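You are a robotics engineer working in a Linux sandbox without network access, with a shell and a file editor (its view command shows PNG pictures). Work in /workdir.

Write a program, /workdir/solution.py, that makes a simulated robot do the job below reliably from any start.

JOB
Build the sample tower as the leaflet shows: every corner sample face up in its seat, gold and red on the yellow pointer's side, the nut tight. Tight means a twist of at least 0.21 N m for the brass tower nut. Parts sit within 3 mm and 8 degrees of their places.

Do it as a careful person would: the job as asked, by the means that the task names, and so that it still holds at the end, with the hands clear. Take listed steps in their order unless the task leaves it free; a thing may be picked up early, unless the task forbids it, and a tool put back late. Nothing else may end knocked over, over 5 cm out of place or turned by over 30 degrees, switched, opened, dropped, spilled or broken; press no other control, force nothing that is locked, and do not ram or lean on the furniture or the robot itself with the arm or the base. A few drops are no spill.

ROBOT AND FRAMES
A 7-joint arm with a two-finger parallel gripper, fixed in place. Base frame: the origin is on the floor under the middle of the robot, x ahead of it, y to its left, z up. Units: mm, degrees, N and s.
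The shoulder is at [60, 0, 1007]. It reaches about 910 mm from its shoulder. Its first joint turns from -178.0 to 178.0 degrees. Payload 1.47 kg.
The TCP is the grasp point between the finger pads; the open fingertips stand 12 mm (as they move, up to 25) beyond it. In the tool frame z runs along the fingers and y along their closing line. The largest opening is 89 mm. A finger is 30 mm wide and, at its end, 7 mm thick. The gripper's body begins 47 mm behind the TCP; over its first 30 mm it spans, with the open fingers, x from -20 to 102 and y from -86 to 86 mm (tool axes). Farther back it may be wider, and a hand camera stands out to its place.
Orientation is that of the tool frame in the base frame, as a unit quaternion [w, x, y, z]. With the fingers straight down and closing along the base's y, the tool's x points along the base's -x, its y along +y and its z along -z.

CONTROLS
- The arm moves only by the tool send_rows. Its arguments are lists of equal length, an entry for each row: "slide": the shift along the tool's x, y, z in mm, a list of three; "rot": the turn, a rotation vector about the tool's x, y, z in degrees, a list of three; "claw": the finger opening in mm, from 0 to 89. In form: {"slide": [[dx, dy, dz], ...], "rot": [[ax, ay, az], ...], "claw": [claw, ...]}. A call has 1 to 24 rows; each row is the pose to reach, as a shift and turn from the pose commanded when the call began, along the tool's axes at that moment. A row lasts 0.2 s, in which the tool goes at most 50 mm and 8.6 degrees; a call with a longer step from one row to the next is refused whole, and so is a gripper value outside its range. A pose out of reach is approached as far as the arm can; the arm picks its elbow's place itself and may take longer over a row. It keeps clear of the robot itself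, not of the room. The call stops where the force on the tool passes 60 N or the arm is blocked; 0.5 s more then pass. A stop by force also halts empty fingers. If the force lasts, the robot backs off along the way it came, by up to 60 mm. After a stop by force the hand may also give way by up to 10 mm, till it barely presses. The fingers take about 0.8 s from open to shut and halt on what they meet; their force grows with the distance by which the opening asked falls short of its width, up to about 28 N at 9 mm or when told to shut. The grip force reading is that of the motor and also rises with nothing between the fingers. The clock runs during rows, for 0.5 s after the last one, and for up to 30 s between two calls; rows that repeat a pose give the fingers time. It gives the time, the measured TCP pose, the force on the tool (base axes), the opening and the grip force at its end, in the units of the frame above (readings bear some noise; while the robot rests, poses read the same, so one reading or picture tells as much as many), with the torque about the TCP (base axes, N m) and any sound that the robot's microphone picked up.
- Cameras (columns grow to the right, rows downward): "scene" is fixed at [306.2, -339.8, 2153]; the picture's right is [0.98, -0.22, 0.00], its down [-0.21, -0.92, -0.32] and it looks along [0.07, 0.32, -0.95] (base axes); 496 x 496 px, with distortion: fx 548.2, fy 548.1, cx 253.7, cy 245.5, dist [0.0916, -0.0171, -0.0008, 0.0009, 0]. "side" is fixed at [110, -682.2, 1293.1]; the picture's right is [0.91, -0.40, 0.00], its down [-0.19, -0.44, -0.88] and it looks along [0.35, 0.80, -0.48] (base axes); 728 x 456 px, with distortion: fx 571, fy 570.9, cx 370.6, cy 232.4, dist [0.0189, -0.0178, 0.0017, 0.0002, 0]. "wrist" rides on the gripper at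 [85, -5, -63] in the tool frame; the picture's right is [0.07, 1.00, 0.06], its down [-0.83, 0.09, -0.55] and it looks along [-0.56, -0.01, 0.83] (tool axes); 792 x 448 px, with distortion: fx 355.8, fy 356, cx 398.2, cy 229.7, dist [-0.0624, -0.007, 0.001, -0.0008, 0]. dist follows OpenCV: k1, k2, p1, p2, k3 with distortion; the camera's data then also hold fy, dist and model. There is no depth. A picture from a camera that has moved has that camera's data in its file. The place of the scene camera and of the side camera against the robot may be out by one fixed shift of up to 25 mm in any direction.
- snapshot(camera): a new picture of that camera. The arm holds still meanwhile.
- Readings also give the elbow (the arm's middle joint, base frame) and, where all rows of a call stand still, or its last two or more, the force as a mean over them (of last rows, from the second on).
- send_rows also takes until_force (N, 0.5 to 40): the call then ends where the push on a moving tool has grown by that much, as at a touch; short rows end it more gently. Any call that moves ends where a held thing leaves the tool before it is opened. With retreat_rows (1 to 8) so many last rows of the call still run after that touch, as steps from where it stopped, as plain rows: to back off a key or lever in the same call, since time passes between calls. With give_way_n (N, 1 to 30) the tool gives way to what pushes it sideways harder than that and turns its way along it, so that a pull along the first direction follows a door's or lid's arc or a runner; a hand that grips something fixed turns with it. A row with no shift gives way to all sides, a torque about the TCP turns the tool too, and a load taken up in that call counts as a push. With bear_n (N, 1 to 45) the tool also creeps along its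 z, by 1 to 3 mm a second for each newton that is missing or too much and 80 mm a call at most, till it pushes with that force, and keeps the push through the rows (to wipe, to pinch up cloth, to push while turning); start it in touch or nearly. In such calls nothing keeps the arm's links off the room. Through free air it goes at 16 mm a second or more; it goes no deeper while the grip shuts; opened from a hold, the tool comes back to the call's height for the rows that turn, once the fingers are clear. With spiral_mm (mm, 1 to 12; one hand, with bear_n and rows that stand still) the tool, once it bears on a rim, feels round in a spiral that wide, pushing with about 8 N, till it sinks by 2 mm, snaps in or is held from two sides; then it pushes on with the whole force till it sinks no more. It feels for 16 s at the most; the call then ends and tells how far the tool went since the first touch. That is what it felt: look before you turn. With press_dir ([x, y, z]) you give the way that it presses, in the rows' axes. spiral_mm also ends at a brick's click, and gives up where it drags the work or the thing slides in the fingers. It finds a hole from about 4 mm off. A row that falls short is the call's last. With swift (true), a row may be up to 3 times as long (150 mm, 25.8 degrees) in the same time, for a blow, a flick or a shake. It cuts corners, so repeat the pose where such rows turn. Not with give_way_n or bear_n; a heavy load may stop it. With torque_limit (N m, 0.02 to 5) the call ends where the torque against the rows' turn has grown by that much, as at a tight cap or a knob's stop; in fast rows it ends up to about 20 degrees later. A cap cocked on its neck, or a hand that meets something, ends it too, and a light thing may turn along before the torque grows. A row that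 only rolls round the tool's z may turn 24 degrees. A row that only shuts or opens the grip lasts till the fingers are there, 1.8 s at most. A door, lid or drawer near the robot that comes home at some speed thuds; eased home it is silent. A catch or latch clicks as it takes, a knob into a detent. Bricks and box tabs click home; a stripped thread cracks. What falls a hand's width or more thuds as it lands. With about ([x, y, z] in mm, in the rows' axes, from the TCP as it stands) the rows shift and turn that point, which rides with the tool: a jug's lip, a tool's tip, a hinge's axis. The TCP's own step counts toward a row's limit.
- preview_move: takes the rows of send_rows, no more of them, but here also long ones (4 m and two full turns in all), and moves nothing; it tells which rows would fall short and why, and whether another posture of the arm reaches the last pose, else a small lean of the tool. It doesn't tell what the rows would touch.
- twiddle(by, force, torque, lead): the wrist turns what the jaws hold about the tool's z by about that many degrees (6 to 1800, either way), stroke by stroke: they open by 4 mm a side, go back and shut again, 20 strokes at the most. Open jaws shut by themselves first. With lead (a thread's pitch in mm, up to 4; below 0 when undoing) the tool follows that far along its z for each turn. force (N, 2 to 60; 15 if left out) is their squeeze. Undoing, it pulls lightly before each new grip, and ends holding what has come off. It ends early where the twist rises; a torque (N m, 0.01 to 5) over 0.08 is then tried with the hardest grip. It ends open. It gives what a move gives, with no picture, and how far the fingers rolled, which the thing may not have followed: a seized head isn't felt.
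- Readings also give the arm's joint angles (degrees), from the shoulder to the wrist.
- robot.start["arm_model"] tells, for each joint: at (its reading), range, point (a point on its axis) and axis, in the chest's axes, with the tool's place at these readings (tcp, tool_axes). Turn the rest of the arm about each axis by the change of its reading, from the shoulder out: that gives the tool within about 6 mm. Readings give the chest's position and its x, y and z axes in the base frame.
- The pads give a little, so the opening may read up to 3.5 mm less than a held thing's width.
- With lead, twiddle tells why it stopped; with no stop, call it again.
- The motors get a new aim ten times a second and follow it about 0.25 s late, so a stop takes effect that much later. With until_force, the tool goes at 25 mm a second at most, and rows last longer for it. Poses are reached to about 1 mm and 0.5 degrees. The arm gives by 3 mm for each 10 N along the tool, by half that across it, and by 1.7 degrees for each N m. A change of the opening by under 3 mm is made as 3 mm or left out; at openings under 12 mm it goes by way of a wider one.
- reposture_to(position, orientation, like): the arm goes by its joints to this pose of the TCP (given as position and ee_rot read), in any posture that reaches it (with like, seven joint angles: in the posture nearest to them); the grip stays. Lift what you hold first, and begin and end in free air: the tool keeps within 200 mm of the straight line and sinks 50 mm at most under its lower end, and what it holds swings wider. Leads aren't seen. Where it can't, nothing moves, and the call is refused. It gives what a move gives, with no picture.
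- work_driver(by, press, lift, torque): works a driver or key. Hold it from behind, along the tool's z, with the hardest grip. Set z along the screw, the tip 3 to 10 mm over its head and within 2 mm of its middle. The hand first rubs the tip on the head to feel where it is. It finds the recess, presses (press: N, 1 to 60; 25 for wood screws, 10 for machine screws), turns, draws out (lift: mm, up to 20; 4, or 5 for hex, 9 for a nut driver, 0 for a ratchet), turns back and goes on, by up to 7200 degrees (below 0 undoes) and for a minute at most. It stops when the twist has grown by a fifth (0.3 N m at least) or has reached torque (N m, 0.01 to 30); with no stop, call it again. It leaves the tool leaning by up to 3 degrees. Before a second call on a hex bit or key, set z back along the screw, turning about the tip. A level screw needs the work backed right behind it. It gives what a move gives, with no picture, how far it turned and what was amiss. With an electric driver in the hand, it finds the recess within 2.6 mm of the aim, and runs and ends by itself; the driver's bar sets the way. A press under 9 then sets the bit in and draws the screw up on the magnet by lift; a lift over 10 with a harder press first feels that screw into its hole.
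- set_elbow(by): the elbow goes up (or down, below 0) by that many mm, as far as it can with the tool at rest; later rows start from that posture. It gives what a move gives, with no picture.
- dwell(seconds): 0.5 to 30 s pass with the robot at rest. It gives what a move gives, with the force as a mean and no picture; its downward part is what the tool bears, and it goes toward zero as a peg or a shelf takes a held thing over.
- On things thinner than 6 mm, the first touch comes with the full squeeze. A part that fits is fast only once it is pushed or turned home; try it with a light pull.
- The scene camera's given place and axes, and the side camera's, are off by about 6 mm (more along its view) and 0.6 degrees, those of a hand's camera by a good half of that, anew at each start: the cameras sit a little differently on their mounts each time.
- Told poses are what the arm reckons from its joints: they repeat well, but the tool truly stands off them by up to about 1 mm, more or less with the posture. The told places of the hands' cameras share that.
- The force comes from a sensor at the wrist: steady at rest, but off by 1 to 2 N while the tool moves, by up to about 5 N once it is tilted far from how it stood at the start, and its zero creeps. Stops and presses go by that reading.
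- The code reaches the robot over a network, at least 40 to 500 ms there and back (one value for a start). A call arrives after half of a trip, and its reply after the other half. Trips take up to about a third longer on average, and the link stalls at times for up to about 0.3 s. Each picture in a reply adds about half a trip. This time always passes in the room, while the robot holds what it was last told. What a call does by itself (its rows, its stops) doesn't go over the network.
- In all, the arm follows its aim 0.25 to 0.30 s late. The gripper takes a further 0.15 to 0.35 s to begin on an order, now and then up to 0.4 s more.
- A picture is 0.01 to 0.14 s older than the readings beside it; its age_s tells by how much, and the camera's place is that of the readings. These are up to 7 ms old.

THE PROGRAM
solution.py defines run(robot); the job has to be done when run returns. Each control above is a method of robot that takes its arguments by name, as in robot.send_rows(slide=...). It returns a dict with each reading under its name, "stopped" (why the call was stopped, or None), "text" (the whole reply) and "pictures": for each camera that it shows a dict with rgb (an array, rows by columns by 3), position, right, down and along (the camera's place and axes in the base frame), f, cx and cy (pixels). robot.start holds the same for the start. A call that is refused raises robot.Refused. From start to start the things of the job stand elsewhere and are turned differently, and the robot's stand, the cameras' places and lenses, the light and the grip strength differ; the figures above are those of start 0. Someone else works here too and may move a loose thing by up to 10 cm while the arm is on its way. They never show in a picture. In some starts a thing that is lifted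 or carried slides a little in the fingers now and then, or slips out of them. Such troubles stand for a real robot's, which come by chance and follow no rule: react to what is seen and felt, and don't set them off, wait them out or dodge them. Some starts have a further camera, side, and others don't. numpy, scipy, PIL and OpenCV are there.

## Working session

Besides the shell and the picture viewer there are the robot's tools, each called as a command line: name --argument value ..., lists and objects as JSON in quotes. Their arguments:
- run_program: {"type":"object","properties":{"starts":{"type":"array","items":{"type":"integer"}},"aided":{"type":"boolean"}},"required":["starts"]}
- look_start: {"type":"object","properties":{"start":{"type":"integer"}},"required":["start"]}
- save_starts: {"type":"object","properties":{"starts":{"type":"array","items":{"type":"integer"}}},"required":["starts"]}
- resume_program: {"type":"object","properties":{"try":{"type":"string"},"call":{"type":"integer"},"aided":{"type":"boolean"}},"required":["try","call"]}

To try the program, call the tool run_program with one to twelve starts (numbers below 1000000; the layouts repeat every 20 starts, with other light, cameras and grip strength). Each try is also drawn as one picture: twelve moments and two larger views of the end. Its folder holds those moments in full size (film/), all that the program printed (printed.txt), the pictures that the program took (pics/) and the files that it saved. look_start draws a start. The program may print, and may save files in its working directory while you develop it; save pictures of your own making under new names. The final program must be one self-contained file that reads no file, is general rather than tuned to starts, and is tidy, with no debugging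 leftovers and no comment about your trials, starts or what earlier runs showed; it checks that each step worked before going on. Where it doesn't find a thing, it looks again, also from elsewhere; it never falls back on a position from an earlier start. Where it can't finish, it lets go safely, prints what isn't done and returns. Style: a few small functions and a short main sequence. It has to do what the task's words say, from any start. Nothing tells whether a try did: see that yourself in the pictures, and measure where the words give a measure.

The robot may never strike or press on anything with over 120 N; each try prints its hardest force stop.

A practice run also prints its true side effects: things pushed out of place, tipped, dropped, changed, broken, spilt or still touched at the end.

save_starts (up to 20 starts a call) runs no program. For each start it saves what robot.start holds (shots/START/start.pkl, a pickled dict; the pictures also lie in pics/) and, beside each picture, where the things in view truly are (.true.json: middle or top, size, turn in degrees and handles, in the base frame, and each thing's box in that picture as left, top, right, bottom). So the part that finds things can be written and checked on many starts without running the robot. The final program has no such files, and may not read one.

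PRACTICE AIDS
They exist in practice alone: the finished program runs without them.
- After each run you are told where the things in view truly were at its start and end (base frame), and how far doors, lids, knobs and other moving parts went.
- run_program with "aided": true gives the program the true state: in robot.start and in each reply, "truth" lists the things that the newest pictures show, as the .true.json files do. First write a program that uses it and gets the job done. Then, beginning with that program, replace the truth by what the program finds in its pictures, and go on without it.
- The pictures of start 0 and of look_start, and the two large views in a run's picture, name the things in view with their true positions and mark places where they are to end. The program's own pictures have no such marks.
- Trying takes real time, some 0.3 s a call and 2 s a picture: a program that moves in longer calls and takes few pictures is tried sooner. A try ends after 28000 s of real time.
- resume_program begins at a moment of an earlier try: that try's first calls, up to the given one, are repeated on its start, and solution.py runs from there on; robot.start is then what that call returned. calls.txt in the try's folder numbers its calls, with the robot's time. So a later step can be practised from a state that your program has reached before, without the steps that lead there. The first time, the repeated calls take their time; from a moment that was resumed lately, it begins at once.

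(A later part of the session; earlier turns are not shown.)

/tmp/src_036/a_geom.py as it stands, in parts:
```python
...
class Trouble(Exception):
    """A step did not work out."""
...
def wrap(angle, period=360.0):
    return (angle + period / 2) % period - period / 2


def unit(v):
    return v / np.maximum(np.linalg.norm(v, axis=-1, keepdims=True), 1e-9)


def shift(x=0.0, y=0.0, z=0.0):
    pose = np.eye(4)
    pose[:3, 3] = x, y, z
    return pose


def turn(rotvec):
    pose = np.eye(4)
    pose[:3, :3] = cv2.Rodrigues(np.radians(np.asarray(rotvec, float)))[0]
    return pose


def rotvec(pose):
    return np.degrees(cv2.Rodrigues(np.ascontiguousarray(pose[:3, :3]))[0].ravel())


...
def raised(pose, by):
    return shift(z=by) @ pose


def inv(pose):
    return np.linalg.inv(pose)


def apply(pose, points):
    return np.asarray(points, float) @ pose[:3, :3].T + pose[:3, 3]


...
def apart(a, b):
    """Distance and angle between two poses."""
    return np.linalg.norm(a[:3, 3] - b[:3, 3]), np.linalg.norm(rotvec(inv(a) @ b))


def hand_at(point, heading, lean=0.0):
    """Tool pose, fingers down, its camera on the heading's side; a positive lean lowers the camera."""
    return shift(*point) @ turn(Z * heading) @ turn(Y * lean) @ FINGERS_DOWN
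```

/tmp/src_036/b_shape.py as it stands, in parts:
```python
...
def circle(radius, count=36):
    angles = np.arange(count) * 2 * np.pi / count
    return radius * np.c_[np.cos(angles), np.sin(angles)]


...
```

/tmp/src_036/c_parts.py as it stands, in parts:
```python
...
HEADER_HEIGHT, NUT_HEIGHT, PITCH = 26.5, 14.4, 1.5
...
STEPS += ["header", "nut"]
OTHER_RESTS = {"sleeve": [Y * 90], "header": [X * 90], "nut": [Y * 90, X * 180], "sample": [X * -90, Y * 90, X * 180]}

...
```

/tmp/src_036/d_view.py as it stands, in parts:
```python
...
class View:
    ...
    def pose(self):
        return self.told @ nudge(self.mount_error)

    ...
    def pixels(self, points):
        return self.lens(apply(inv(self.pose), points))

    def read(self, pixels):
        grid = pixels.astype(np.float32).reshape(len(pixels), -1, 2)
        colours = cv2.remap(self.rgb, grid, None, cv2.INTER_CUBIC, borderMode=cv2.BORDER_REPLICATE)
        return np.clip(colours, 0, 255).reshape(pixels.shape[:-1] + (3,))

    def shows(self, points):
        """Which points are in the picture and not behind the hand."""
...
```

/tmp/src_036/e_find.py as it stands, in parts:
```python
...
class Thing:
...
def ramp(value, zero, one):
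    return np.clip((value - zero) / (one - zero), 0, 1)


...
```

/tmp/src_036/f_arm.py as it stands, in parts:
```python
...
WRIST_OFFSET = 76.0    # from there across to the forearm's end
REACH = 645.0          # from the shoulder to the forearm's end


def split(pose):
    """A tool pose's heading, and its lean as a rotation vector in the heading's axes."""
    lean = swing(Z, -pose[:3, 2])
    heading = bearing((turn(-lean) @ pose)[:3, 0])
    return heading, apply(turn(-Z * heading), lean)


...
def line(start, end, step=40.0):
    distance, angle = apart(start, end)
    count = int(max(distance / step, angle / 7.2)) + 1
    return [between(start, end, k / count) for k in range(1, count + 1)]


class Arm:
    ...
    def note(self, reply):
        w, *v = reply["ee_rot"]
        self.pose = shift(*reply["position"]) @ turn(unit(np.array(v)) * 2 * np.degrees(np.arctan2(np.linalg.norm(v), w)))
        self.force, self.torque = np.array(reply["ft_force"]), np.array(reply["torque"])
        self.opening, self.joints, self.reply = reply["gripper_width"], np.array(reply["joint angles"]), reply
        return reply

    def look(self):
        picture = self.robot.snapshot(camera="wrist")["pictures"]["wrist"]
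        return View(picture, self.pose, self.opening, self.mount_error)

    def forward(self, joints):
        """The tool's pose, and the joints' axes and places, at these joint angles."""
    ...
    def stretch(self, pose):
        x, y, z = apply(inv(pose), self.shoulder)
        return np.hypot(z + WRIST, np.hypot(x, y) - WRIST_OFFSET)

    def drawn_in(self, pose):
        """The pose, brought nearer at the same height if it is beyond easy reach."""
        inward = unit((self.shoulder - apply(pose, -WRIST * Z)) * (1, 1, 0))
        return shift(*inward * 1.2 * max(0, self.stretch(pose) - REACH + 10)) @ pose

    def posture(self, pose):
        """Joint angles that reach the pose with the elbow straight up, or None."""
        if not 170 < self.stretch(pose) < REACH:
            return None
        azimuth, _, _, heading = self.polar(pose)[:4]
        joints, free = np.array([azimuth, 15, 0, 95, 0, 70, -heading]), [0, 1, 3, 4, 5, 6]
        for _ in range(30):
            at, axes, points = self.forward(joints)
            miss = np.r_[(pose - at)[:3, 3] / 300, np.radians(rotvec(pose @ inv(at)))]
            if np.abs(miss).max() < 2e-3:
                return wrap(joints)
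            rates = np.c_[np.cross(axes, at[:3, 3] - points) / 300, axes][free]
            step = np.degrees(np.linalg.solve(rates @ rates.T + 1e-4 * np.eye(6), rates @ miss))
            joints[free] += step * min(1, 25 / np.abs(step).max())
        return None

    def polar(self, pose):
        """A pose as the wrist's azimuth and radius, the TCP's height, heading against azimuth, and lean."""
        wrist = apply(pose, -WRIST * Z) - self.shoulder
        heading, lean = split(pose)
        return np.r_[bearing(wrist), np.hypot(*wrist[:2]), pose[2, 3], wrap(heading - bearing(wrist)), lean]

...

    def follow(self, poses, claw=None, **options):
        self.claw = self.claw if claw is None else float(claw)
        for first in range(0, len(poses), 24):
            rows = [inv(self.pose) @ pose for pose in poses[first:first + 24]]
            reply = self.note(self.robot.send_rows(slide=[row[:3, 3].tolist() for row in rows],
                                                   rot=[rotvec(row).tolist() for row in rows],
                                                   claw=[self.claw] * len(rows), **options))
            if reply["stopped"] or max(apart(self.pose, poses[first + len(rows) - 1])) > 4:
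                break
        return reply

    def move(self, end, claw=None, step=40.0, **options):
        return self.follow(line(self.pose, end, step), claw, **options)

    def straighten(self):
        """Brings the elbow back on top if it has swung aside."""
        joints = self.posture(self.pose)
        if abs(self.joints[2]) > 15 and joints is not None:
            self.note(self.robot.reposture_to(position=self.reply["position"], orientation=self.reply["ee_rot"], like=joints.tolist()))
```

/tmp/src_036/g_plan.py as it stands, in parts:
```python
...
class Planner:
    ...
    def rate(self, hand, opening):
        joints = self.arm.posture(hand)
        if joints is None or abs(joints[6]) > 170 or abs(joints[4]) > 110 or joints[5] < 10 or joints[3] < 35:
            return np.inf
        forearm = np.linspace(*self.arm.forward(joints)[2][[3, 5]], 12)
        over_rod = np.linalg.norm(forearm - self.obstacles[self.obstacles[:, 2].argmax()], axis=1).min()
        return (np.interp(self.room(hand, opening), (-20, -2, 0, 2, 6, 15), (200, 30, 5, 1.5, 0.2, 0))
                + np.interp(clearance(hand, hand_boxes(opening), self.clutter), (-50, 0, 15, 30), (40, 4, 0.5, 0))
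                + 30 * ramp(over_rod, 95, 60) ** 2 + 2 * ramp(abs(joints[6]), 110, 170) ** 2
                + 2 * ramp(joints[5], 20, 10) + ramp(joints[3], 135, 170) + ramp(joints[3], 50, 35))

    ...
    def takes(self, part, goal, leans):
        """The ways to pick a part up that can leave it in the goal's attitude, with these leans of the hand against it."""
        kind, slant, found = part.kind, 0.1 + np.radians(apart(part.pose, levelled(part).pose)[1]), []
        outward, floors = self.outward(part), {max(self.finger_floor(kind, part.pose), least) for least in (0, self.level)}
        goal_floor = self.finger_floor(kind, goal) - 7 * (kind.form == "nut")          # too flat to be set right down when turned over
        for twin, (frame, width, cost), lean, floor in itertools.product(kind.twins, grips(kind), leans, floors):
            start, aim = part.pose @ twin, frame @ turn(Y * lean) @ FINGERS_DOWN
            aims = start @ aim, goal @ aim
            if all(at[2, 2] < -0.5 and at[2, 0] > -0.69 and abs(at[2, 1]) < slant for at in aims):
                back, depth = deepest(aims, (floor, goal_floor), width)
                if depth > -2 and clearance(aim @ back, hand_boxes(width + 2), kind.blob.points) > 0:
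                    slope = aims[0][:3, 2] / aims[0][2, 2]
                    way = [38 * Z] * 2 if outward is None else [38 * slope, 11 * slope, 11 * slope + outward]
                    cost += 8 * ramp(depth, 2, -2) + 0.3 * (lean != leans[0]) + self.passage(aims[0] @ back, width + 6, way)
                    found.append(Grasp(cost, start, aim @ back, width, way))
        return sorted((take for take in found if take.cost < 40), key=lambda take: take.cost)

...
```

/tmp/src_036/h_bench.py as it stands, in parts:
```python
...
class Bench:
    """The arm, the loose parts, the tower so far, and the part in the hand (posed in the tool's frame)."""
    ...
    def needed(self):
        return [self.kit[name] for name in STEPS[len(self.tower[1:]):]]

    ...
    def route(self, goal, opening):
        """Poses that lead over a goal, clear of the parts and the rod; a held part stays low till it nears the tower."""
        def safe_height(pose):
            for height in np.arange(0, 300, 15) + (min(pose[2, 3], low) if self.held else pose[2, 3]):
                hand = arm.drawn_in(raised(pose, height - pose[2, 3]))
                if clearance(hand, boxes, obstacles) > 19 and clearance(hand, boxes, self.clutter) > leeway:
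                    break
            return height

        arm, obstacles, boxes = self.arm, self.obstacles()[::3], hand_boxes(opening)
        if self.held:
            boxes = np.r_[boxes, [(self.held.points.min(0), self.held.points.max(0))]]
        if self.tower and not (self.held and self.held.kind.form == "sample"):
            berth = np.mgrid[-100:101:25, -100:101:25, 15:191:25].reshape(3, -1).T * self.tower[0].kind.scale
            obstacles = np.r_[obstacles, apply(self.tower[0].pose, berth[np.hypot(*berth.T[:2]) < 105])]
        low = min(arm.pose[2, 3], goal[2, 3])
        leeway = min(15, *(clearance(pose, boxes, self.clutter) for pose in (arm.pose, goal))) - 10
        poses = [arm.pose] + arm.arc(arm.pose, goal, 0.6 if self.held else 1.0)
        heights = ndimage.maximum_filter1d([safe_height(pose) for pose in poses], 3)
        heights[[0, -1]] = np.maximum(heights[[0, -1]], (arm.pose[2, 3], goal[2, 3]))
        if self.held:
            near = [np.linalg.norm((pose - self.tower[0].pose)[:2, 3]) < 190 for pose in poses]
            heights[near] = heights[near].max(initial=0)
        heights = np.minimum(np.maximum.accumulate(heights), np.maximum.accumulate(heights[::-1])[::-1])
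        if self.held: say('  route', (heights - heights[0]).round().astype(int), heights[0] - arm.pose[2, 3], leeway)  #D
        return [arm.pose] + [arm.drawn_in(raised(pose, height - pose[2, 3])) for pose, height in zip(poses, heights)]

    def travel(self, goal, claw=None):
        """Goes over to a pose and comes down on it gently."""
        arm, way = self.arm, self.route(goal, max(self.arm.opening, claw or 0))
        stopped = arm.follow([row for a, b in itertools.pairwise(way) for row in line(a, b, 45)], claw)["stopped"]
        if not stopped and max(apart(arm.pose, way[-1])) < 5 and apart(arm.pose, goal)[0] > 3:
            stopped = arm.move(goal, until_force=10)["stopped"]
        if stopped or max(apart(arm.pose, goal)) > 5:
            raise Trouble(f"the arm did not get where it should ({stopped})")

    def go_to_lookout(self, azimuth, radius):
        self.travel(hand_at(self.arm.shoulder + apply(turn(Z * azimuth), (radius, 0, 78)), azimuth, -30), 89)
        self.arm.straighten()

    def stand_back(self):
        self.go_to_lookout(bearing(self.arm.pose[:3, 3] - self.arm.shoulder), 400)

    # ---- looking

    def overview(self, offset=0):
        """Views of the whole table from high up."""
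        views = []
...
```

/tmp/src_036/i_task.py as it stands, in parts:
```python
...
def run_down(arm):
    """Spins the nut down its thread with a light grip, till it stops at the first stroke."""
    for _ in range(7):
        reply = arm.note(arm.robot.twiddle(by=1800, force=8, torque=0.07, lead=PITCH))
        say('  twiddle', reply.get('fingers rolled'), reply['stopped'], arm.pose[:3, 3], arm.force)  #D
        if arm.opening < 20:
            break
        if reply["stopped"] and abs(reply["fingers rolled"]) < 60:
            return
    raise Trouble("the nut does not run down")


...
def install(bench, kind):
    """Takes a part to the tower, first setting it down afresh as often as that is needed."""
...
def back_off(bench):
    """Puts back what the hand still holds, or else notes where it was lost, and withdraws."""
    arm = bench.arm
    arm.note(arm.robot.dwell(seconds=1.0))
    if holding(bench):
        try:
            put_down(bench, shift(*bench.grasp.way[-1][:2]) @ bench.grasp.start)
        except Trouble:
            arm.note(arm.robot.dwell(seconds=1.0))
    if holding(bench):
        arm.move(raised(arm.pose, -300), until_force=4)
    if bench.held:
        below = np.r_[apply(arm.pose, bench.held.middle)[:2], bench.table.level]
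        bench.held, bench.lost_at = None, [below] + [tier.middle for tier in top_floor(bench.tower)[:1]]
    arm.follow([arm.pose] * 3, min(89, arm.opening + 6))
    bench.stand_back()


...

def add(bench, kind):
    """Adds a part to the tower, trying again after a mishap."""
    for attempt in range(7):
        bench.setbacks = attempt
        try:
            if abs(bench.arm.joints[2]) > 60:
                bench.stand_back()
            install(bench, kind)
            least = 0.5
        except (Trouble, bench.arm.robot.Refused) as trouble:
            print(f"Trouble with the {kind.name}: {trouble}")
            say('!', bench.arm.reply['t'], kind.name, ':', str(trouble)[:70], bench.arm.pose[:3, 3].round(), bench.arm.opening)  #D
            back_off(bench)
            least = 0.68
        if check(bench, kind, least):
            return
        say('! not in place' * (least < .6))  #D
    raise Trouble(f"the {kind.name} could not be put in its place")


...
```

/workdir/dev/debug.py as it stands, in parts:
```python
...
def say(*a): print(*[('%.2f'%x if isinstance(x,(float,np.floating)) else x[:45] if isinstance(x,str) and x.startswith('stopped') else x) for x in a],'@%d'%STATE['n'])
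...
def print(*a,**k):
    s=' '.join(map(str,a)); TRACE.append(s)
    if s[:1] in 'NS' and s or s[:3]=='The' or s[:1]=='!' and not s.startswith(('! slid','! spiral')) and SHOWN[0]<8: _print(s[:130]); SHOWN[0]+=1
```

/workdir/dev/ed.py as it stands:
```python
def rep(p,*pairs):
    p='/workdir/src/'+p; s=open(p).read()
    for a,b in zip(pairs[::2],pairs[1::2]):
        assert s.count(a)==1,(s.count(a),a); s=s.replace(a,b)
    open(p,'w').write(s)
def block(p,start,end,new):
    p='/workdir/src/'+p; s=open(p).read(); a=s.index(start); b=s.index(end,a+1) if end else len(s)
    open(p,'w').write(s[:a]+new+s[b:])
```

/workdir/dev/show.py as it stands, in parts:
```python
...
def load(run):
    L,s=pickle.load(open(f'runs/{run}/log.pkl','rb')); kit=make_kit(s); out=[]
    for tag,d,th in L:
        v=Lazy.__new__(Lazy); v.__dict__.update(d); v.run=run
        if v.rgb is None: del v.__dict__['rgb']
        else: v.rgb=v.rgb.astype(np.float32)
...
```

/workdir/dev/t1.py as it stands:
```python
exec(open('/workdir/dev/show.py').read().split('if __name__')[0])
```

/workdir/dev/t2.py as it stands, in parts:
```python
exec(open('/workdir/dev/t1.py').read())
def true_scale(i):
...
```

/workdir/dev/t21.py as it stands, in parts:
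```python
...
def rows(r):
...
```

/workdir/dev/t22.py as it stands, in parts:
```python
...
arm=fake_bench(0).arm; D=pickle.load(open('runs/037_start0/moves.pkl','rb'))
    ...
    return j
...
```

```bash
cd /workdir; cat > dev/t23.py <<'E'
exec(open('/workdir/dev/t22.py').read().split("\nnp.set_print")[0])
np.set_printoptions(precision=0,suppress=True)
def clr(j,top):
    P=arm.forward(np.array(j))[2]; return [np.linalg.norm(np.linspace(P[a],P[b],30)-top,axis=1).min().round() for a,b in((1,3),(3,5))]
top=np.array((545,236,946))
for n,j in (('302 hit',[14.9, 85.2, 65.9, 45.3, -31.4, 36.4, -50.9]),('302 ok',[22.1, 75.4, 39.3, 47.2, 8.8, 33.2, -68.2]),('022_2 hit',[2.2, 57.4, 47.6, 87.4, -15.3, 28.1, 127.8])):
    P=arm.forward(np.array(j))[0]; print(n,clr(j,top),clr(arm.posture(P),top),arm.stretch(P))
# deviation of a joint-space straightening
exec(open('/workdir/dev/t21.py').read().split("if __name")[0])
out=[]
for r in sorted(glob.glob('/workdir/runs/036_*')):
    for d in list(rows(r))[::3]:
        j=d[5]; P=arm.forward(j)[0]; n=arm.posture(P)
        if n is None: continue
        a=np.abs(j-n)[:3].max()
        if a<50: 
            M=arm.forward((j+n)/2)[0]; out.append((a,apart(M,P)[0],(M-P)[2,3],apart(M,P)[1],np.abs(j-n).max()))
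out=np.array(out)
for lo in range(10,50,5):
    o=out[(out[:,0]>lo)&(out[:,0]<=lo+5)]; print(lo,len(o),np.percentile(o[:,1],(50,95,100)),np.percentile(o[:,2],(0,5,50,100)),o[:,3].max().round(1),o[:,4].max().round())
E
python3 dev/t23.py
```

```text
302 hit [np.float64(250.0), np.float64(75.0)] [np.float64(281.0), np.float64(127.0)] 634.7728541956676
302 ok [np.float64(262.0), np.float64(97.0)] [np.float64(280.0), np.float64(125.0)] 634.1147649250574
022_2 hit [np.float64(345.0), np.float64(88.0)] [np.float64(383.0), np.float64(138.0)] 548.322251593225
10 218 [1. 3. 5.] [-4. -2. -1.  1.] 0.6 21.0
15 172 [2. 4. 5.] [-5. -3. -1.  2.] 0.7 24.0
20 155 [ 3.  8. 10.] [-8. -7. -3.  4.] 1.3 32.0
25 145 [ 4. 11. 17.] [-14.  -9.  -3.   6.] 2.3 36.0
30 103 [ 8. 16. 22.] [-18. -14.  -7.   8.] 2.5 43.0
35 82 [10. 23. 36.] [-32. -20.  -9.  10.] 5.3 57.0
40 64 [13. 34. 36.] [-33. -31. -11.  18.] 4.8 52.0
45 51 [20. 35. 56.] [-48. -29. -17.  14.] 8.2 59.0
```

```bash
cd /workdir && cat src/d_view.py | sed -n 1,75p; sed -n 150,378p src/e_find.py
```

```text
# ---------------------------------------------------------------- pictures

def fingertip(opening):
    """How far the fingertips stand beyond the TCP."""
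    return np.sqrt(55.0 ** 2 - (opening / 2 - 9.0) ** 2) - 29.9


def finger_boxes(opening):
    """The fingers and their links as (low corner, high corner) in the tool frame."""
    tip, pad = fingertip(opening), opening / 2
    one = [((-16, pad, tip - 22), (16, pad + 8, tip)), ((-16, pad, tip - 38), (16, pad + 13, tip - 22)),
           ((-17, pad, tip - 50), (17, pad + 24, tip - 38)), ((-17, min(pad, 12), -47), (17, pad + 34, tip - 50))]
    return one + [((a[0], -b[1], a[2]), (b[0], -a[1], b[2])) for a, b in one]


class View:
    """A picture of the wrist camera, with the hand's pose and opening."""

    def __init__(self, picture, hand, opening, mount_error):
        self.rgb = np.asarray(picture["rgb"], np.float32)
        self.focal = np.array([picture["f"], picture.get("fy", picture["f"])])
        self.centre = np.array([picture["cx"], picture["cy"]])
        self.dist = np.asarray(picture.get("dist", np.zeros(5)), float)
        u, _, vt = np.linalg.svd(np.array([picture[k] for k in ("right", "down", "along")], float).T)
        self.told = shift(*picture["position"])
        self.told[:3, :3] = u @ vt
        self.hand, self.opening, self.mount_error = hand, opening, mount_error

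    @property
    def pose(self):
        return self.told @ nudge(self.mount_error)

    def lens(self, points):
        """Pixels of points that are given in the camera's frame."""
        depth = np.maximum(points[..., 2], np.hypot(points[..., 0], points[..., 1]) / 1.7)
        x, y = points[..., 0] / depth, points[..., 1] / depth
        k1, k2, p1, p2, k3 = self.dist
        r2 = x * x + y * y
        gain = 1 + r2 * (k1 + r2 * (k2 + r2 * k3))
        bent = [x * gain + 2 * p1 * x * y + p2 * (r2 + 2 * x * x), y * gain + p1 * (r2 + 2 * y * y) + 2 * p2 * x * y]
        return np.stack(bent, -1) * self.focal + self.centre

    def pixels(self, points):
        return self.lens(apply(inv(self.pose), points))

    def read(self, pixels):
        grid = pixels.astype(np.float32).reshape(len(pixels), -1, 2)
        colours = cv2.remap(self.rgb, grid, None, cv2.INTER_CUBIC, borderMode=cv2.BORDER_REPLICATE)
        return np.clip(colours, 0, 255).reshape(pixels.shape[:-1] + (3,))

    def shows(self, points):
        """Which points are in the picture and not behind the hand."""
        local = apply(inv(self.pose), points)
        pixels = self.lens(local)
        shown = np.hypot(local[..., 0], local[..., 1]) < 1.6 * local[..., 2]
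        shown &= ((pixels > 3) & (pixels < np.array(self.rgb.shape[1::-1]) - 4)).all(-1)
        eye = apply(inv(self.hand), self.pose[:3, 3])
        slopes = 1 / (apply(inv(self.hand), points) - eye + 1e-9)
        for low, high in finger_boxes(self.opening) + [((-30, -52, -150), (30, 52, -45))]:
            a, b = (np.array(low) - (1, 0.7, 1) - eye) * slopes, (np.array(high) + (1, 0.7, 1) - eye) * slopes
            shown &= np.minimum(a, b).max(-1).clip(0) > np.maximum(a, b).min(-1).clip(None, 1)
        return shown


# ---------------------------------------------------------------- fitting shapes to the edges in pictures

class Edges:
    """A shape's outline in one view, with the picture's edge strength across it."""
    STEP = 0.5

    def __init__(self, view, shape, in_camera, reach, screens):
        shown, crease = shape.outline(inv(in_camera)[:3, 3])
        points = shape.points[shown]
        pixels = view.lens(apply(in_camera, points))
        along = view.lens(apply(in_camera, points + shape.tangents[shown])) - pixels
                centre, reach = np.array([x + w // 2, y + h // 2]), max(w, h) // 2
                guesses = [self.best_match(kind, rest, mask, free, centre, reach) for kind, rest in ways]
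                best = max(guesses, key=lambda guess: guess.score)
                found += [guess for guess in guesses if guess.score > max(0.45, best.score - 0.1)]
                mask *= 1 - cv2.dilate(self.stamp(best.kind.blob, best.pose), disc(1))
                if best.score < 0.45 or mask[labels == label].sum() < least:
                    break
        return found

    def foot_guess(self, kind):
        """The likeliest round patch that is not table and has a yellow pointer at its rim."""
        inner = FOOT_RADIUS * kind.scale / self.CELL
        ys, xs = np.mgrid[-45:46, -45:46]

        def ring(image, low, high):
            kernel = ((np.hypot(xs, ys) >= low) & (np.hypot(xs, ys) < high)).astype(np.float32)
            return cv2.filter2D(image, -1, kernel / kernel.sum(), borderType=cv2.BORDER_CONSTANT)

        grey = self.valid - np.max([self.masks[colour] for colour in ("table", "red", "blue", "wood")], 0)
        merit = ring(grey, 0, inner - 1) ** 6 * ring(self.masks["table"], inner + 2, inner + 6)
        _, score, _, at = cv2.minMaxLoc(merit * ramp(ring(self.masks["yellow"], inner, inner + 9), 0, 0.02))
        poses = [shift(*self.places(np.array(at)) - FOOT_RIM * Z) @ turn(Z * angle) for angle in range(360)]
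        pointer = [self.sample(self.masks["yellow"], apply(pose, [(66, 0, 12), (74, 0, 12)])).sum() for pose in poses]
        return Thing(kind, poses[ndimage.gaussian_filter1d(pointer, 5, mode="wrap").argmax()], score)


def refit_together(things, views, spread, frame, screens=(), search=True):
    """The move that lays things on the views' edges, and the share of their outlines that then fits.

    spread is how far they may be off, in mm and degrees along the frame's axes. Each of several
    views may shift a little against the others, as the arm's reckoning does.
    """
    cameras = [inv(view.pose) @ frame for view in views]
    poses = [inv(frame) @ thing.pose for thing in things]
    slack = 0.4 * (len(views) > 1)

    def place(x):
        move = nudge(x[:6] * spread)
        return [shift(*slack * x[6 + 2 * k:8 + 2 * k]) @ camera @ move @ pose for k, camera in enumerate(cameras) for pose in poses]

    pairs = [(view, thing.kind.shape) for view in views for thing in things]
    x, support = fit(pairs, place, 6 + 2 * len(views), search, screens)
    return frame @ nudge(x[:6] * spread) @ inv(frame), support


def refit(thing, views, spread, frame=None, screens=(), search=True):
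    move, support = refit_together([thing], views, spread, shift(*thing.middle) if frame is None else frame, screens, search)
    return Thing(thing.kind, move @ thing.pose, support)


def coincide(a, b, share=0.5):
    """Whether two things would take up the same room."""
    if np.linalg.norm((a.middle - b.middle)[:2]) > max(a.kind.radius, b.kind.radius):
        return False
    a, b = a.footprint, b.footprint
    return cv2.intersectConvexConvex(a, b)[0] > share * min(cv2.contourArea(a), cv2.contourArea(b))


def levelled(thing):
    """A thing turned about its middle into the nearest of the attitudes in which it rests."""
    upright = min((swing(thing.pose[:3, :3] @ attitude[2, :3], Z) for attitude, _ in thing.kind.rests), key=np.linalg.norm)
    return Thing(thing.kind, shift(*thing.middle) @ turn(upright) @ shift(*-thing.middle) @ thing.pose)


def right_way_up(nut, views):
    """The nut, turned over if the views show its blind hole on its top, or none on its underside."""
    over, votes = nut.pose @ shift(z=nut.kind.height) @ turn(X * 180), 0
    for view, (pose, sign) in itertools.product(views, ((nut.pose, 1), (over, -1))):
        if unit(apply(inv(pose), view.pose[:3, 3]))[2] < -0.3:
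            middle, rim = (np.median(view.read(view.pixels(apply(pose, np.c_[circle(r), [0] * 36])))[:, 1]) for r in (2, 9))
            votes += sign * (0.78 - middle / (rim + 1))
    return Thing(nut.kind, over, nut.score) if votes < 0 else nut


def confirm(guess, tops, frees, known):
    """Fits a guess to the views that show it best, and scores it by edges and colour together."""
    rays = np.array([top.eye - guess.middle for top in tops])
    worth = np.array([top.overlap(guess, free)[1] for top, free in zip(tops, frees)]) ** 4
    worth *= np.where(unit(rays)[:, 2] > 0.97, 0.7, 1) / np.linalg.norm(rays, axis=1)      # tops glare from right above
    best = [k for k in np.argsort(-worth)[:3] if worth[k] >= 0.1 * worth.max()]
    screens = [thing for thing in known if any(thing.hides(tops[k].eye, guess.points[::5]).any() for k in best)]
    kind, views = guess.kind, [tops[k].view for k in best]
    allowance = 1.15 if kind.colour in ("black", "white") else 1          # gloss and shadows blur these

    def fitted(start, spread):
        thing = refit(start, views, spread, screens=screens)
        thing.score = (thing.score + allowance * np.mean([tops[k].overlap(thing, frees[k])[0] for k in best])) / 2
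        return right_way_up(thing, views) if kind.form == "nut" else thing

    flat = fitted(levelled(guess), (3, 3, 4, 0, 0, 4))
    if len(best) < 2 or not 0.45 < flat.score < 0.88:
        return flat
    tipped = fitted(fitted(guess, (3, 3, 4, 9, 9, 5)), (1.5, 1.5, 2, 5, 5, 2))
    if kind.form == "sleeve" and flat.score < 0.75:          # its silhouette tells little of how it lies
        poses = [shift(*tipped.middle) @ turn(Z * angle) @ turn(Y * 90) @ shift(z=-kind.height / 2) for angle in range(0, 180, 30)]
        flat = max([flat] + [fitted(Thing(kind, pose), (3, 3, 5, 0, 0, 10)) for pose in poses], key=lambda thing: thing.score)
        flat = fitted(flat, (2, 2, 3, 0, 0, 6))
    return tipped if tipped.score > flat.score + 0.03 and apart(tipped.pose, levelled(tipped).pose)[1] > 3 else flat


def pick_out(candidates, wanted, least):
    """The candidates that together fill the list of wanted kinds best, and the kinds left over."""
    sites = {}
    for thing in sorted((thing for thing in candidates if thing.score > least), key=lambda thing: -thing.score):
        site = next((other for other in sites if coincide(thing, other)), thing)
        sites.setdefault(site, {}).setdefault(thing.kind, thing)
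    offers = [[site.get(kind) for kind in wanted] for site in sites.values()]
    gains = np.reshape([[thing.score - least if thing else 0 for thing in row] for row in offers], (len(offers), len(wanted)))
    chosen = {k: offers[row][k] for row, k in zip(*optimize.linear_sum_assignment(-gains)) if offers[row][k]}
    return list(chosen.values()), [kind for k, kind in enumerate(wanted) if k not in chosen]


def find_things(tops, wanted, known=(), believed=(), lost=None):
    """Things of the wanted kinds beside the known ones.

    Those believed to be in view are tried first. A lost sample is sought on its other faces too.
    """
    frees = [top.uncovered(known) for top in tops]
    guesses = [thing for thing in believed if sum(top.overlap(thing, free)[1] for top, free in zip(tops, frees)) > 1.5]
    candidates = list(believed) + [confirm(thing, tops, frees, known) for thing in guesses]
    for thing in guesses:
        thing.score = LEAST_SCORE + 0.001          # kept on the map unless something fits better
    for top, free in zip(tops, frees):
        sure, missing = pick_out(candidates, wanted, 0.8)
        free = free * top.uncovered(sure)
        searches = [([kind for kind in dict.fromkeys(missing) if kind.colour == colour], False)
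                    for colour in sorted({kind.colour for kind in missing})]
        for family, tumbled in searches + [([lost], True)] * (lost in missing and lost.form == "sample"):
            for guess in top.proposals(family, free, tops, tumbled):
                if not any(old.kind is guess.kind and old.score > guess.score - 0.1
                           and guess.kind.alike(guess.pose, old.pose, 7, 15) for old in guesses):
                    guesses.append(guess)
                    candidates.append(confirm(guess, tops, frees, known))
    DEBUG[:] = candidates  #D
    return pick_out(candidates, wanted, LEAST_SCORE)[0]


DEBUG = []  #D
def self_calibrate(thing, views):
    """The camera's error on its mount, and a thing's pose and scale, from varied views of that thing."""
    spread, corners = np.r_[4, 4, 5, 0.4, 0.4, 0.4, 5, 5, 8, 0.3, 0.3, 2, 0.04], thing.kind.blob.corners

    def sighting(view):
        frame = shift(*thing.middle) @ turn(swing(Z, view.pose[:3, 3] - thing.middle))
        return refit(refit(thing, [view], (6, 6, 12, 0.5, 0.5, 2), frame), [view], (2, 2, 6, 1, 1, 1), frame)

    def place(x):
        p = x[:13] * spread
        pose = thing.pose @ nudge(p[6:12]) @ np.diag([1 + p[12]] * 3 + [1])
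        return [inv(shift(*0.5 * slack) @ view.told @ nudge(p[:6])) @ pose for view, slack in zip(views, x[13:].reshape(-1, 3))]

    def misfit(x):
        return np.concatenate([x] + [2 * seen.score ** 2 * (view.lens(apply(pose, corners)) - view.pixels(apply(seen.pose, corners))).ravel()
                                     for view, pose, seen in zip(views, place(x), sightings)])

    sightings, size = [sighting(view) for view in views], 13 + 3 * len(views)
    x = optimize.least_squares(misfit, np.zeros(size), loss="soft_l1", max_nfev=15).x
    for _ in range(2):
        x, support = fit([(view, thing.kind.shape) for view in views], place, size, False, start=x)
    p = x[:13] * spread
    return p[:6], Thing(thing.kind, thing.pose @ nudge(p[6:12]), support), thing.kind.scale * (1.001 + p[12])


class Table:
    """The level of the mats, the colour of the light, and where the table's top lies bare."""
    CELL = 12.0

    def __init__(self, views, shoulder):
        def discord(level):
            grid = level_grid(shoulder[:2] + (150, -250), 80, 9.0, level)
            shown = np.array([view.shows(grid) for view in views])[..., None]
            colours = np.array([view.read(view.pixels(grid)) for view in views])
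            tints = colours / (colours.sum(-1, keepdims=True) + 30)
            mean = (tints * shown).sum(0) / np.maximum(shown.sum(0), 1)
            return (np.abs(tints - mean) * shown).sum() / np.maximum(shown.sum(0) - 1, 0).sum()

        rough = min(shoulder[2] - np.arange(160, 380, 20), key=discord)
        self.level = min(rough + np.arange(-15, 16, 5), key=discord) - PLATE
        self.shoulder, self.white = shoulder, np.ones(3, np.float32)
        self.grid = level_grid(shoulder[:2] + (-150, -750), 145, self.CELL, 0)
        self.extent = np.abs(np.linalg.norm((self.grid - shoulder)[..., :2], axis=-1) - 580) < 420
        self.green = self.bare = self.mats = self.lane = self.extent

    def covers(self, points, region=None):
        cells = np.moveaxis(points - self.grid[0, 0], -1, 0)[1::-1] / self.CELL
        return ndimage.map_coordinates(self.extent if region is None else region, cells, order=0)

    def hull(self, points):
        cells = np.round((points[:, :2] - self.grid[0, 0, :2]) / self.CELL).astype(np.int32)
        return cv2.fillConvexPoly(np.zeros(self.extent.shape, np.uint8), cv2.convexHull(cells), 1) > 0

    def learn(self, views, tiers):
        """Takes the level and the grey of the mat from the tiers, then maps the green top."""
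        self.level = np.median([tier.pose[2, 3] for tier in tiers])
        mat = np.vstack([apply(t.pose, t.kind.blob.points * (1, 1, 0) * (1 + 16 / t.kind.radius)) for t in tiers])
        colours = np.vstack([view.read(view.pixels(mat))[view.shows(mat)] for view in views]) + 1
        tints = colours / colours.mean(1, keepdims=True)
        self.white = np.median(tints[tints[:, 1] < np.percentile(tints[:, 1], 70)], 0)
        tops, grid = [TopView(view, self) for view in views], self.grid + Z * self.level
        self.green = sum(top.sample(top.masks["table"] - 0.6 * top.valid, grid) for top in tops) > 0
        labels, _ = ndimage.label(ndimage.binary_opening(self.green))
        self.bare = (labels > 0) & (np.bincount(labels.ravel())[labels] > 40)
        corners = cv2.boxPoints(cv2.minAreaRect(self.grid[self.bare][:, :2].astype(np.float32)))
        self.extent &= ndimage.binary_dilation(self.hull(corners) | self.hull(mat))

    def learn_mats(self, groups, foot):
        """Maps the mats on which these groups of parts lie, and the level ground round the foot."""
        ground = sum(self.hull(np.vstack([thing.points for thing in group])) for group in groups if group) > 0
        self.mats = ndimage.binary_fill_holes(ground & ~self.green)
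        self.lane = ndimage.binary_erosion(ndimage.binary_closing(self.green | self.hull(foot.points), disc(2)))

    def flat_spots(self, radius, bare_level):
        """Points on the mats and the bare top where a thing of this radius can lie flat."""
        room = [ndimage.distance_transform_edt(region)[::2, ::2] * self.CELL for region in (self.mats, self.bare)]
        grid = self.grid[::2, ::2]
        return np.r_[grid[room[0] > min(radius, 30) + 25] + Z * self.level, grid[room[1] > radius + 25] + Z * bare_level]

    def clutter(self, tops, things):
        """Points on the leaflet and on whatever else hides the table outside the kit's ground."""
        ground = self.hull(np.vstack([thing.points[:, :2] for thing in things] + [circle(150) + self.shoulder[:2]]))
        cloud = np.stack([self.grid + Z * (self.level + height) for height in np.arange(0, 290, self.CELL)])
        solid = np.broadcast_to(self.extent & ~self.bare & ~ground, cloud.shape[:-1]).copy()
        for top in tops:
            solid &= top.sample(cv2.erode(top.masks["table"], disc(3)), cloud) < 0.8
        solid[0] = ndimage.binary_opening(solid[0], disc(3))
        solid = np.cumprod(solid, 0) > 0
        return cloud[solid & solid[5] & ~ndimage.binary_erosion(solid, border_value=1)]
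```

```bash
cd /workdir && cat > dev/t24.py <<'E'
exec(open('/workdir/dev/t1.py').read())
import glob
faces=[]
for r in sorted(glob.glob('runs/036_*')+glob.glob('runs/029_*')+glob.glob('runs/022_*')):
    run=r[5:]
    try: L,kit=load(run)
    except Exception as e: continue
    for i,(g,v,th) in enumerate(L):
        for t in th:
            if t.kind.name=='header' and g in('inspect','check','pre'):
                for a in (0,180):
                    P=t.pose@turn(Z*a); s=t.kind.scale
                    eye=apply(inv(P),v.pose[:3,3])-(0,-10.35,13); d=np.linalg.norm(eye); c=-eye[1]/d
                    zz,xx=np.mgrid[26.5:0:-0.5,-34:34:0.5]; pts=apply(P,np.stack([xx,0*xx-10.35,zz],-1)*s)
                    if c>0.3 and d<330 and v.shows(pts).all(): faces.append((run,i,g,c,d,v.focal[0],v.read(v.pixels(pts))))
pickle.dump(faces,open('/tmp/faces.pkl','wb')); print(len(faces))
best={}
for f in faces:
    k=(f[0],f[2]=='check')
    if k not in best or f[3]/f[4]>best[k][3]/best[k][4]: best[k]=f
T=[]
for f in list(best.values())[:56]:
    im=np.ascontiguousarray(np.clip(f[6]*1.6,0,255).astype(np.uint8)); im=np.vstack([np.zeros((12,136,3),np.uint8),im])
    cv2.putText(im,'%s %s %.1f %d'%(f[0][9:],f[2][0],f[3],f[5]),(0,10),0,.38,(255,255,255)); T.append(im)
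while len(T)%8: T.append(T[0]*0)
cv2.imwrite('v/a.png',np.vstack([np.hstack(T[k:k+8]) for k in range(0,len(T),8)])[...,::-1])
E
time python3 dev/t24.py
```

```text
209
real	0m8.273s
user	0m7.382s
sys	0m0.328s
```

View /workdir/v/a.png

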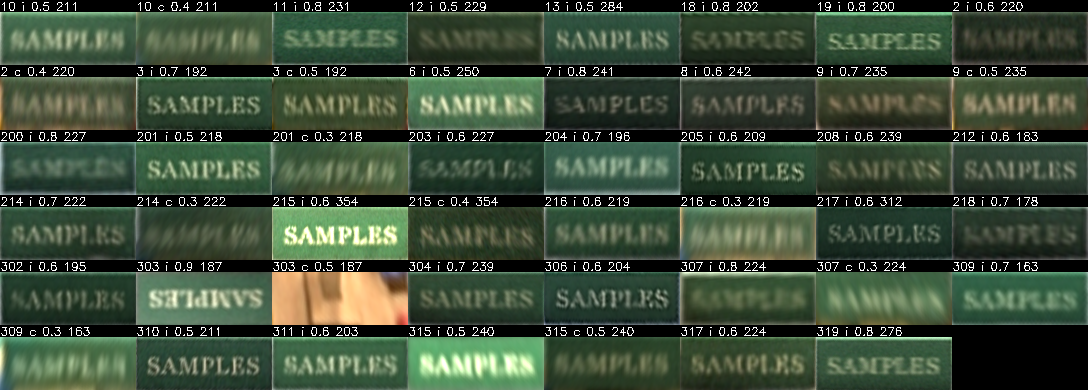

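```bash
cd /workdir && cat > dev/t25.py <<'E'
import pickle,numpy as np,cv2
from scipy import ndimage
F=pickle.load(open('/tmp/faces.pkl','rb'))
F=[f for f in F if not(f[0]=='036_start303' and f[1]>230)]
def hp(g): return ndimage.gaussian_filter(g,1.0)-ndimage.gaussian_filter(g,(1.0,7))
ref=[f for f in F if f[0].endswith('217')][0][6][...,0]
M=np.mean([f[6][...,0]/f[6][...,0].mean() for f in F if f[3]>.55],0)
edges=[10,24,42,63,79,95,111,125]
def template():
    T=np.zeros((53,136),np.float32)
    for ch,a,b in zip('SAMPLES',edges,edges[1:]):
        g=cv2.putText(np.zeros((90,90),np.uint8),ch,(5,75),cv2.FONT_HERSHEY_TRIPLEX,2.5,255,4); x,y,w,h=cv2.boundingRect(g)
        T[18:36,a:b-1]=cv2.resize(g[y:y+h,x:x+w],(b-a-1,18),interpolation=cv2.INTER_AREA)
    return T
def whole():
    g=cv2.putText(np.zeros((90,420),np.uint8),'SAMPLES',(5,75),cv2.FONT_HERSHEY_TRIPLEX,2.5,255,4); x,y,w,h=cv2.boundingRect(g)
    T=np.zeros((53,136),np.float32); T[18:36,11:125]=cv2.resize(g[y:y+h,x:x+w],(114,18),interpolation=cv2.INTER_AREA); return T
for T in (template(),whole(),M.astype(np.float32)):
    t=hp(T)[16:38,9:127]; out=[]
    for f in F:
        g=hp(f[6][...,0].astype(np.float32))
        s=[cv2.matchTemplate(np.ascontiguousarray(x[11:43,5:131]),t,cv2.TM_CCOEFF_NORMED).max() for x in (g,g[::-1,::-1])]; out.append((s[0],s[0]-s[1],f[3],f[2]=='check'))
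    o=np.array(out); o=o[o[:,3]==0]; print(np.percentile(o[:,0],(0,5,50)).round(2),np.percentile(o[:,1],(0,2,5,25,50)).round(2),len(o),(o[:,1]<0).sum())
n=lambda a:(a-a.min())/np.ptp(a)*255
cv2.imwrite('v/a.png',cv2.resize(np.vstack([n(M),template(),whole()]),None,fx=3,fy=3)); print(cv2.__version__)
E
python3 dev/t25.py
```

```text
[0.28 0.5  0.66] [0.1  0.22 0.25 0.34 0.38] 184 0
[0.24 0.47 0.61] [0.07 0.17 0.21 0.29 0.32] 184 0
[0.47 0.76 0.91] [0.12 0.32 0.42 0.53 0.58] 184 0
4.12.0[ WARN:0@0.686] global loadsave.cpp:1063 imwrite_ Unsupported depth image for selected encoder is fallbacked to CV_8U.
```

View /workdir/v/a.png

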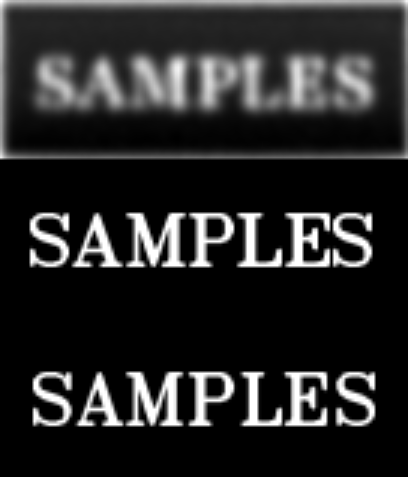

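```bash
cd /workdir && cat dev/ed.py; cat > /tmp/e1.py <<'E'
exec(open('/workdir/dev/ed.py').read())
block('e_find.py','def right_way_up','def confirm','''def hole_seen(kind, pose, view):
    """How plainly a view shows the nut's blind hole where this pose has it; below zero if there is none."""
    if unit(apply(inv(pose), view.pose[:3, 3]))[2] > -0.3:
        return 0
    middle, rim = (np.median(view.read(view.pixels(apply(pose, np.c_[circle(r * kind.scale), [0] * 36])))[:, 1]) for r in (2, 9))
    return 0.78 - middle / (rim + 1)


def word_seen(kind, pose, view):
    """How well the word on the header's side reads in a view, taking the header to have this pose."""
    def strokes(image):
        return ndimage.gaussian_filter(image, 1.0) - ndimage.gaussian_filter(image, (1.0, 7))

    facing = -unit(apply(inv(pose), view.pose[:3, 3]))[1]
    if abs(facing) < 0.33:
        return 0
    word = cv2.putText(np.zeros((90, 420), np.uint8), "SAMPLES", (5, 75), cv2.FONT_HERSHEY_TRIPLEX, 2.5, 255, 4)
    x, y, w, h = cv2.boundingRect(word)
    word = np.pad(cv2.resize(np.float32(word[y:y + h, x:x + w]), (114, 18), interpolation=cv2.INTER_AREA), 2)
    zs, xs = np.mgrid[21:5:-0.5, -31.5:31.5:0.5]
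    face = np.stack([xs, np.full_like(xs, -10.35), zs], -1) * kind.scale
    seen = view.read(view.pixels(apply(pose @ turn(Z * 180 * (facing < 0)), face)))[..., 0]
    return cv2.matchTemplate(strokes(seen), strokes(word), cv2.TM_CCOEFF_NORMED).max()


def right_way_up(thing, views):
    """A nut or header turned over if the views show that it lies so; their outlines do not tell."""
    mark = {"nut": hole_seen, "header": word_seen}.get(thing.kind.form)
    over = Thing(thing.kind, thing.pose @ shift(z=thing.kind.height) @ turn(Y * 180), thing.score)
    return max(thing, over, key=lambda t: 0.03 * t.pose[2, 2] + sum(mark(t.kind, t.pose, view) for view in views)) if mark else thing


''')
rep('e_find.py','return right_way_up(thing, views) if kind.form == "nut" else thing','return right_way_up(thing, views)')
rep('c_parts.py','"header": [X * 90], "nut": [Y * 90, X * 180]','"header": [X * 90, X * 180], "nut": [X * 90, X * 180]')
rep('g_plan.py','7 * (kind.form == "nut")          # too flat to be set right down when turned over','7 * (kind.form in ("nut", "header"))          # too low to be set right down when turned',
'''        forearm = np.linspace(*self.arm.forward(joints)[2][[3, 5]], 12)
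        over_rod = np.linalg.norm(forearm - self.obstacles[self.obstacles[:, 2].argmax()], axis=1).min()
''','''        over_rod = self.arm.forearm_room(joints, self.obstacles)
''','ramp(over_rod, 95, 60)','ramp(over_rod, 108, 70)')
block('f_arm.py','    def posture','    def polar','''    def solve(self, pose, joints, free):
        """Joint angles that reach the pose with the least change of the free joints, or None."""
        joints = np.array(joints, float)
        for _ in range(30):
            at, axes, points = self.forward(joints)
            miss = np.r_[(pose - at)[:3, 3] / 300, np.radians(rotvec(pose @ inv(at)))]
            if np.abs(miss).max() < 2e-3:
                return wrap(joints)
            rates = np.c_[np.cross(axes, at[:3, 3] - points) / 300, axes][free]
            step = np.degrees(rates @ np.linalg.solve(rates.T @ rates + 1e-4 * np.eye(6), miss))
            joints[free] += step * min(1, 25 / np.abs(step).max())
        return None

    def posture(self, pose):
        """Joint angles that reach the pose with the elbow straight up, or None."""
        if not 170 < self.stretch(pose) < REACH:
            return None
        azimuth, _, _, heading = self.polar(pose)[:4]
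        return self.solve(pose, [azimuth, 15, 0, 95, 0, 70, -heading], [0, 1, 3, 4, 5, 6])

    def forearm_room(self, joints, points):
        """How far the forearm's line passes from the highest of the points."""
        forearm = np.linspace(*self.forward(joints)[2][[3, 5]], 12)
        return np.linalg.norm(forearm - points[points[:, 2].argmax()], axis=1).min() if len(points) else np.inf

    def upright_for(self, poses, obstacles):
        """Through how many of the poses the arm can go before its elbow swings too far aside."""
        joints = self.joints
        for count, pose in enumerate(poses):
            joints, upright = self.solve(pose, joints, slice(7)), self.posture(pose)
            if joints is None:
                return count
            if upright is not None and np.abs(joints - upright)[:3].max() > np.clip(self.forearm_room(joints, obstacles) - 85, 12, 40):
                return count
        return len(poses)

''')
block('f_arm.py','    def follow','    def move','''    def follow(self, poses, claw=None, **options):
        self.claw = self.claw if claw is None else float(claw)
        while True:
            poses = line(self.pose, poses[0], 48) + poses[1:]
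            rows = [inv(self.pose) @ pose for pose in poses[:24]]
            reply = self.order("send_rows", slide=[row[:3, 3].tolist() for row in rows],
                               rot=[rotvec(row).tolist() for row in rows], claw=[self.claw] * len(rows), **options)
            if reply["stopped"] or len(poses) <= 24 or max(apart(self.pose, poses[23])) > ASTRAY:
                return reply
            poses = poses[24:]

''')
s=open('/workdir/src/f_arm.py').read()
s=s[:s.index('    def straighten')]+'''    def straighten(self):
        """Brings the elbow back on top, in steps so small that the tool hardly stirs."""
        upright, position, orientation = self.posture(self.pose), self.reply["position"], self.reply["ee_rot"]
        if upright is not None and abs(upright - self.joints)[6] < 150:
            for joints in np.linspace(self.joints, upright, 2 + int(np.abs(upright - self.joints)[:3].max() / 21))[1:]:
                self.order("reposture_to", position=position, orientation=orientation, like=joints.tolist())


'''
open('/workdir/src/f_arm.py','w').write(s)
rep('f_arm.py','''REACH = 645.0          # from the shoulder to the forearm's end
''','''REACH = 645.0          # from the shoulder to the forearm's end
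ASTRAY = 14.0          # the most by which a long move may miss
''','''    def look(self):''','''    def order(self, control, **arguments):
        try:
            return self.note(getattr(self.robot, control)(**arguments))
        except self.robot.Refused as refusal:
            raise Trouble(f"the robot refused a move ({refusal})") from None

    def look(self):''')
block('h_bench.py','    def travel','    def stand_back','''    def travel(self, goal, claw=None):
        """Goes over to a pose, keeping the elbow up, and comes down on it gently."""
        arm, way, obstacles = self.arm, self.route(goal, max(self.arm.opening, claw or 0)), self.obstacles()
        while way:
            count = max(1, arm.upright_for(way + [goal], obstacles))
            stretch, way = way[:count], way[count:]
            stopped = arm.follow([row for a, b in itertools.pairwise([arm.pose] + stretch) for row in line(a, b, 45)], claw)["stopped"]
            if stopped or max(apart(arm.pose, stretch[-1])) > ASTRAY:
                raise Trouble(f"the arm did not get where it should ({stopped})")
            if count == len(stretch):
                arm.straighten()
        if max(apart(arm.pose, goal)) > 3:
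            stopped = arm.follow(stretch[-1:] + line(stretch[-1], goal), until_force=10)["stopped"]
        if stopped or max(apart(arm.pose, goal)) > 5:
            raise Trouble(f"the arm did not come down where it should ({stopped})")

    def go_to_lookout(self, azimuth, radius):
        self.travel(hand_at(self.arm.shoulder + apply(turn(Z * azimuth), (radius, 0, 78)), azimuth, -30), 89)

''')
rep('h_bench.py','return [arm.pose] + [arm.drawn_in(raised','return [arm.drawn_in(raised')
rep('i_task.py','arm.note(arm.robot.twiddle(by=1800, force=8, torque=0.07, lead=PITCH))','arm.order("twiddle", by=1800, force=8, torque=0.07, lead=PITCH)')
s=open('/workdir/src/i_task.py').read().replace('arm.note(arm.robot.dwell(seconds=1.0))','arm.order("dwell", seconds=1.0)')
s=s[:s.index('def add(bench')]+'''def insist(step, *arguments):
    """Does a step, beginning it anew up to twice after a mishap."""
    for _ in range(2):
        try:
            return step(*arguments)
        except Trouble as trouble:
            print("Once more:", trouble)
            say('! again', step.__name__)  #D
    return step(*arguments)


def add(bench, kind):
    """Adds a part to the tower, trying again after a mishap."""
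    for attempt in range(7):
        bench.setbacks = attempt
        try:
            install(bench, kind)
            least = 0.5
        except Trouble as trouble:
            print(f"Trouble with the {kind.name}: {trouble}")
            say('!', bench.arm.reply['t'], kind.name, ':', str(trouble)[:70], bench.arm.pose[:3, 3].round(), bench.arm.opening)  #D
            insist(back_off, bench)
            least = 0.68
        if insist(check, bench, kind, least):
            return
        say('! not in place' * (least < .6))  #D
    raise Trouble(f"the {kind.name} could not be put in its place")


def run(robot):
    bench = Bench(robot)
    STATE['bench'] = bench  #D
    try:
        insist(bench.survey)
        insist(bench.measure_tower, 3)
        while bench.needed:
            add(bench, bench.needed[0])
        bench.stand_back()
    except Trouble as trouble:
        print("Stopped:", trouble)
        bench.arm.move(raised(bench.arm.pose, 40), min(89, bench.arm.opening + 6), until_force=10)
    undone = [kind.name for kind in bench.needed] + ["tightening the nut"] * (not bench.tight)
    print("Not done: " + ", ".join(undone) if undone else "The tower is built and the nut is tight.")
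'''
open('/workdir/src/i_task.py','w').write(s)
E
python3 /tmp/e1.py; dev/build.sh; grep -n "class Trouble" -A3 src/*.py
```

```text
def rep(p,*pairs):
    p='/workdir/src/'+p; s=open(p).read()
    for a,b in zip(pairs[::2],pairs[1::2]):
        assert s.count(a)==1,(s.count(a),a); s=s.replace(a,b)
    open(p,'w').write(s)
def block(p,start,end,new):
    p='/workdir/src/'+p; s=open(p).read(); a=s.index(start); b=s.index(end,a+1) if end else len(s)
    open(p,'w').write(s[:a]+new+s[b:])
src/a_geom.py:17:class Trouble(Exception):
src/a_geom.py-18-    """A step did not work out."""
src/a_geom.py-19-
src/a_geom.py-20-
```

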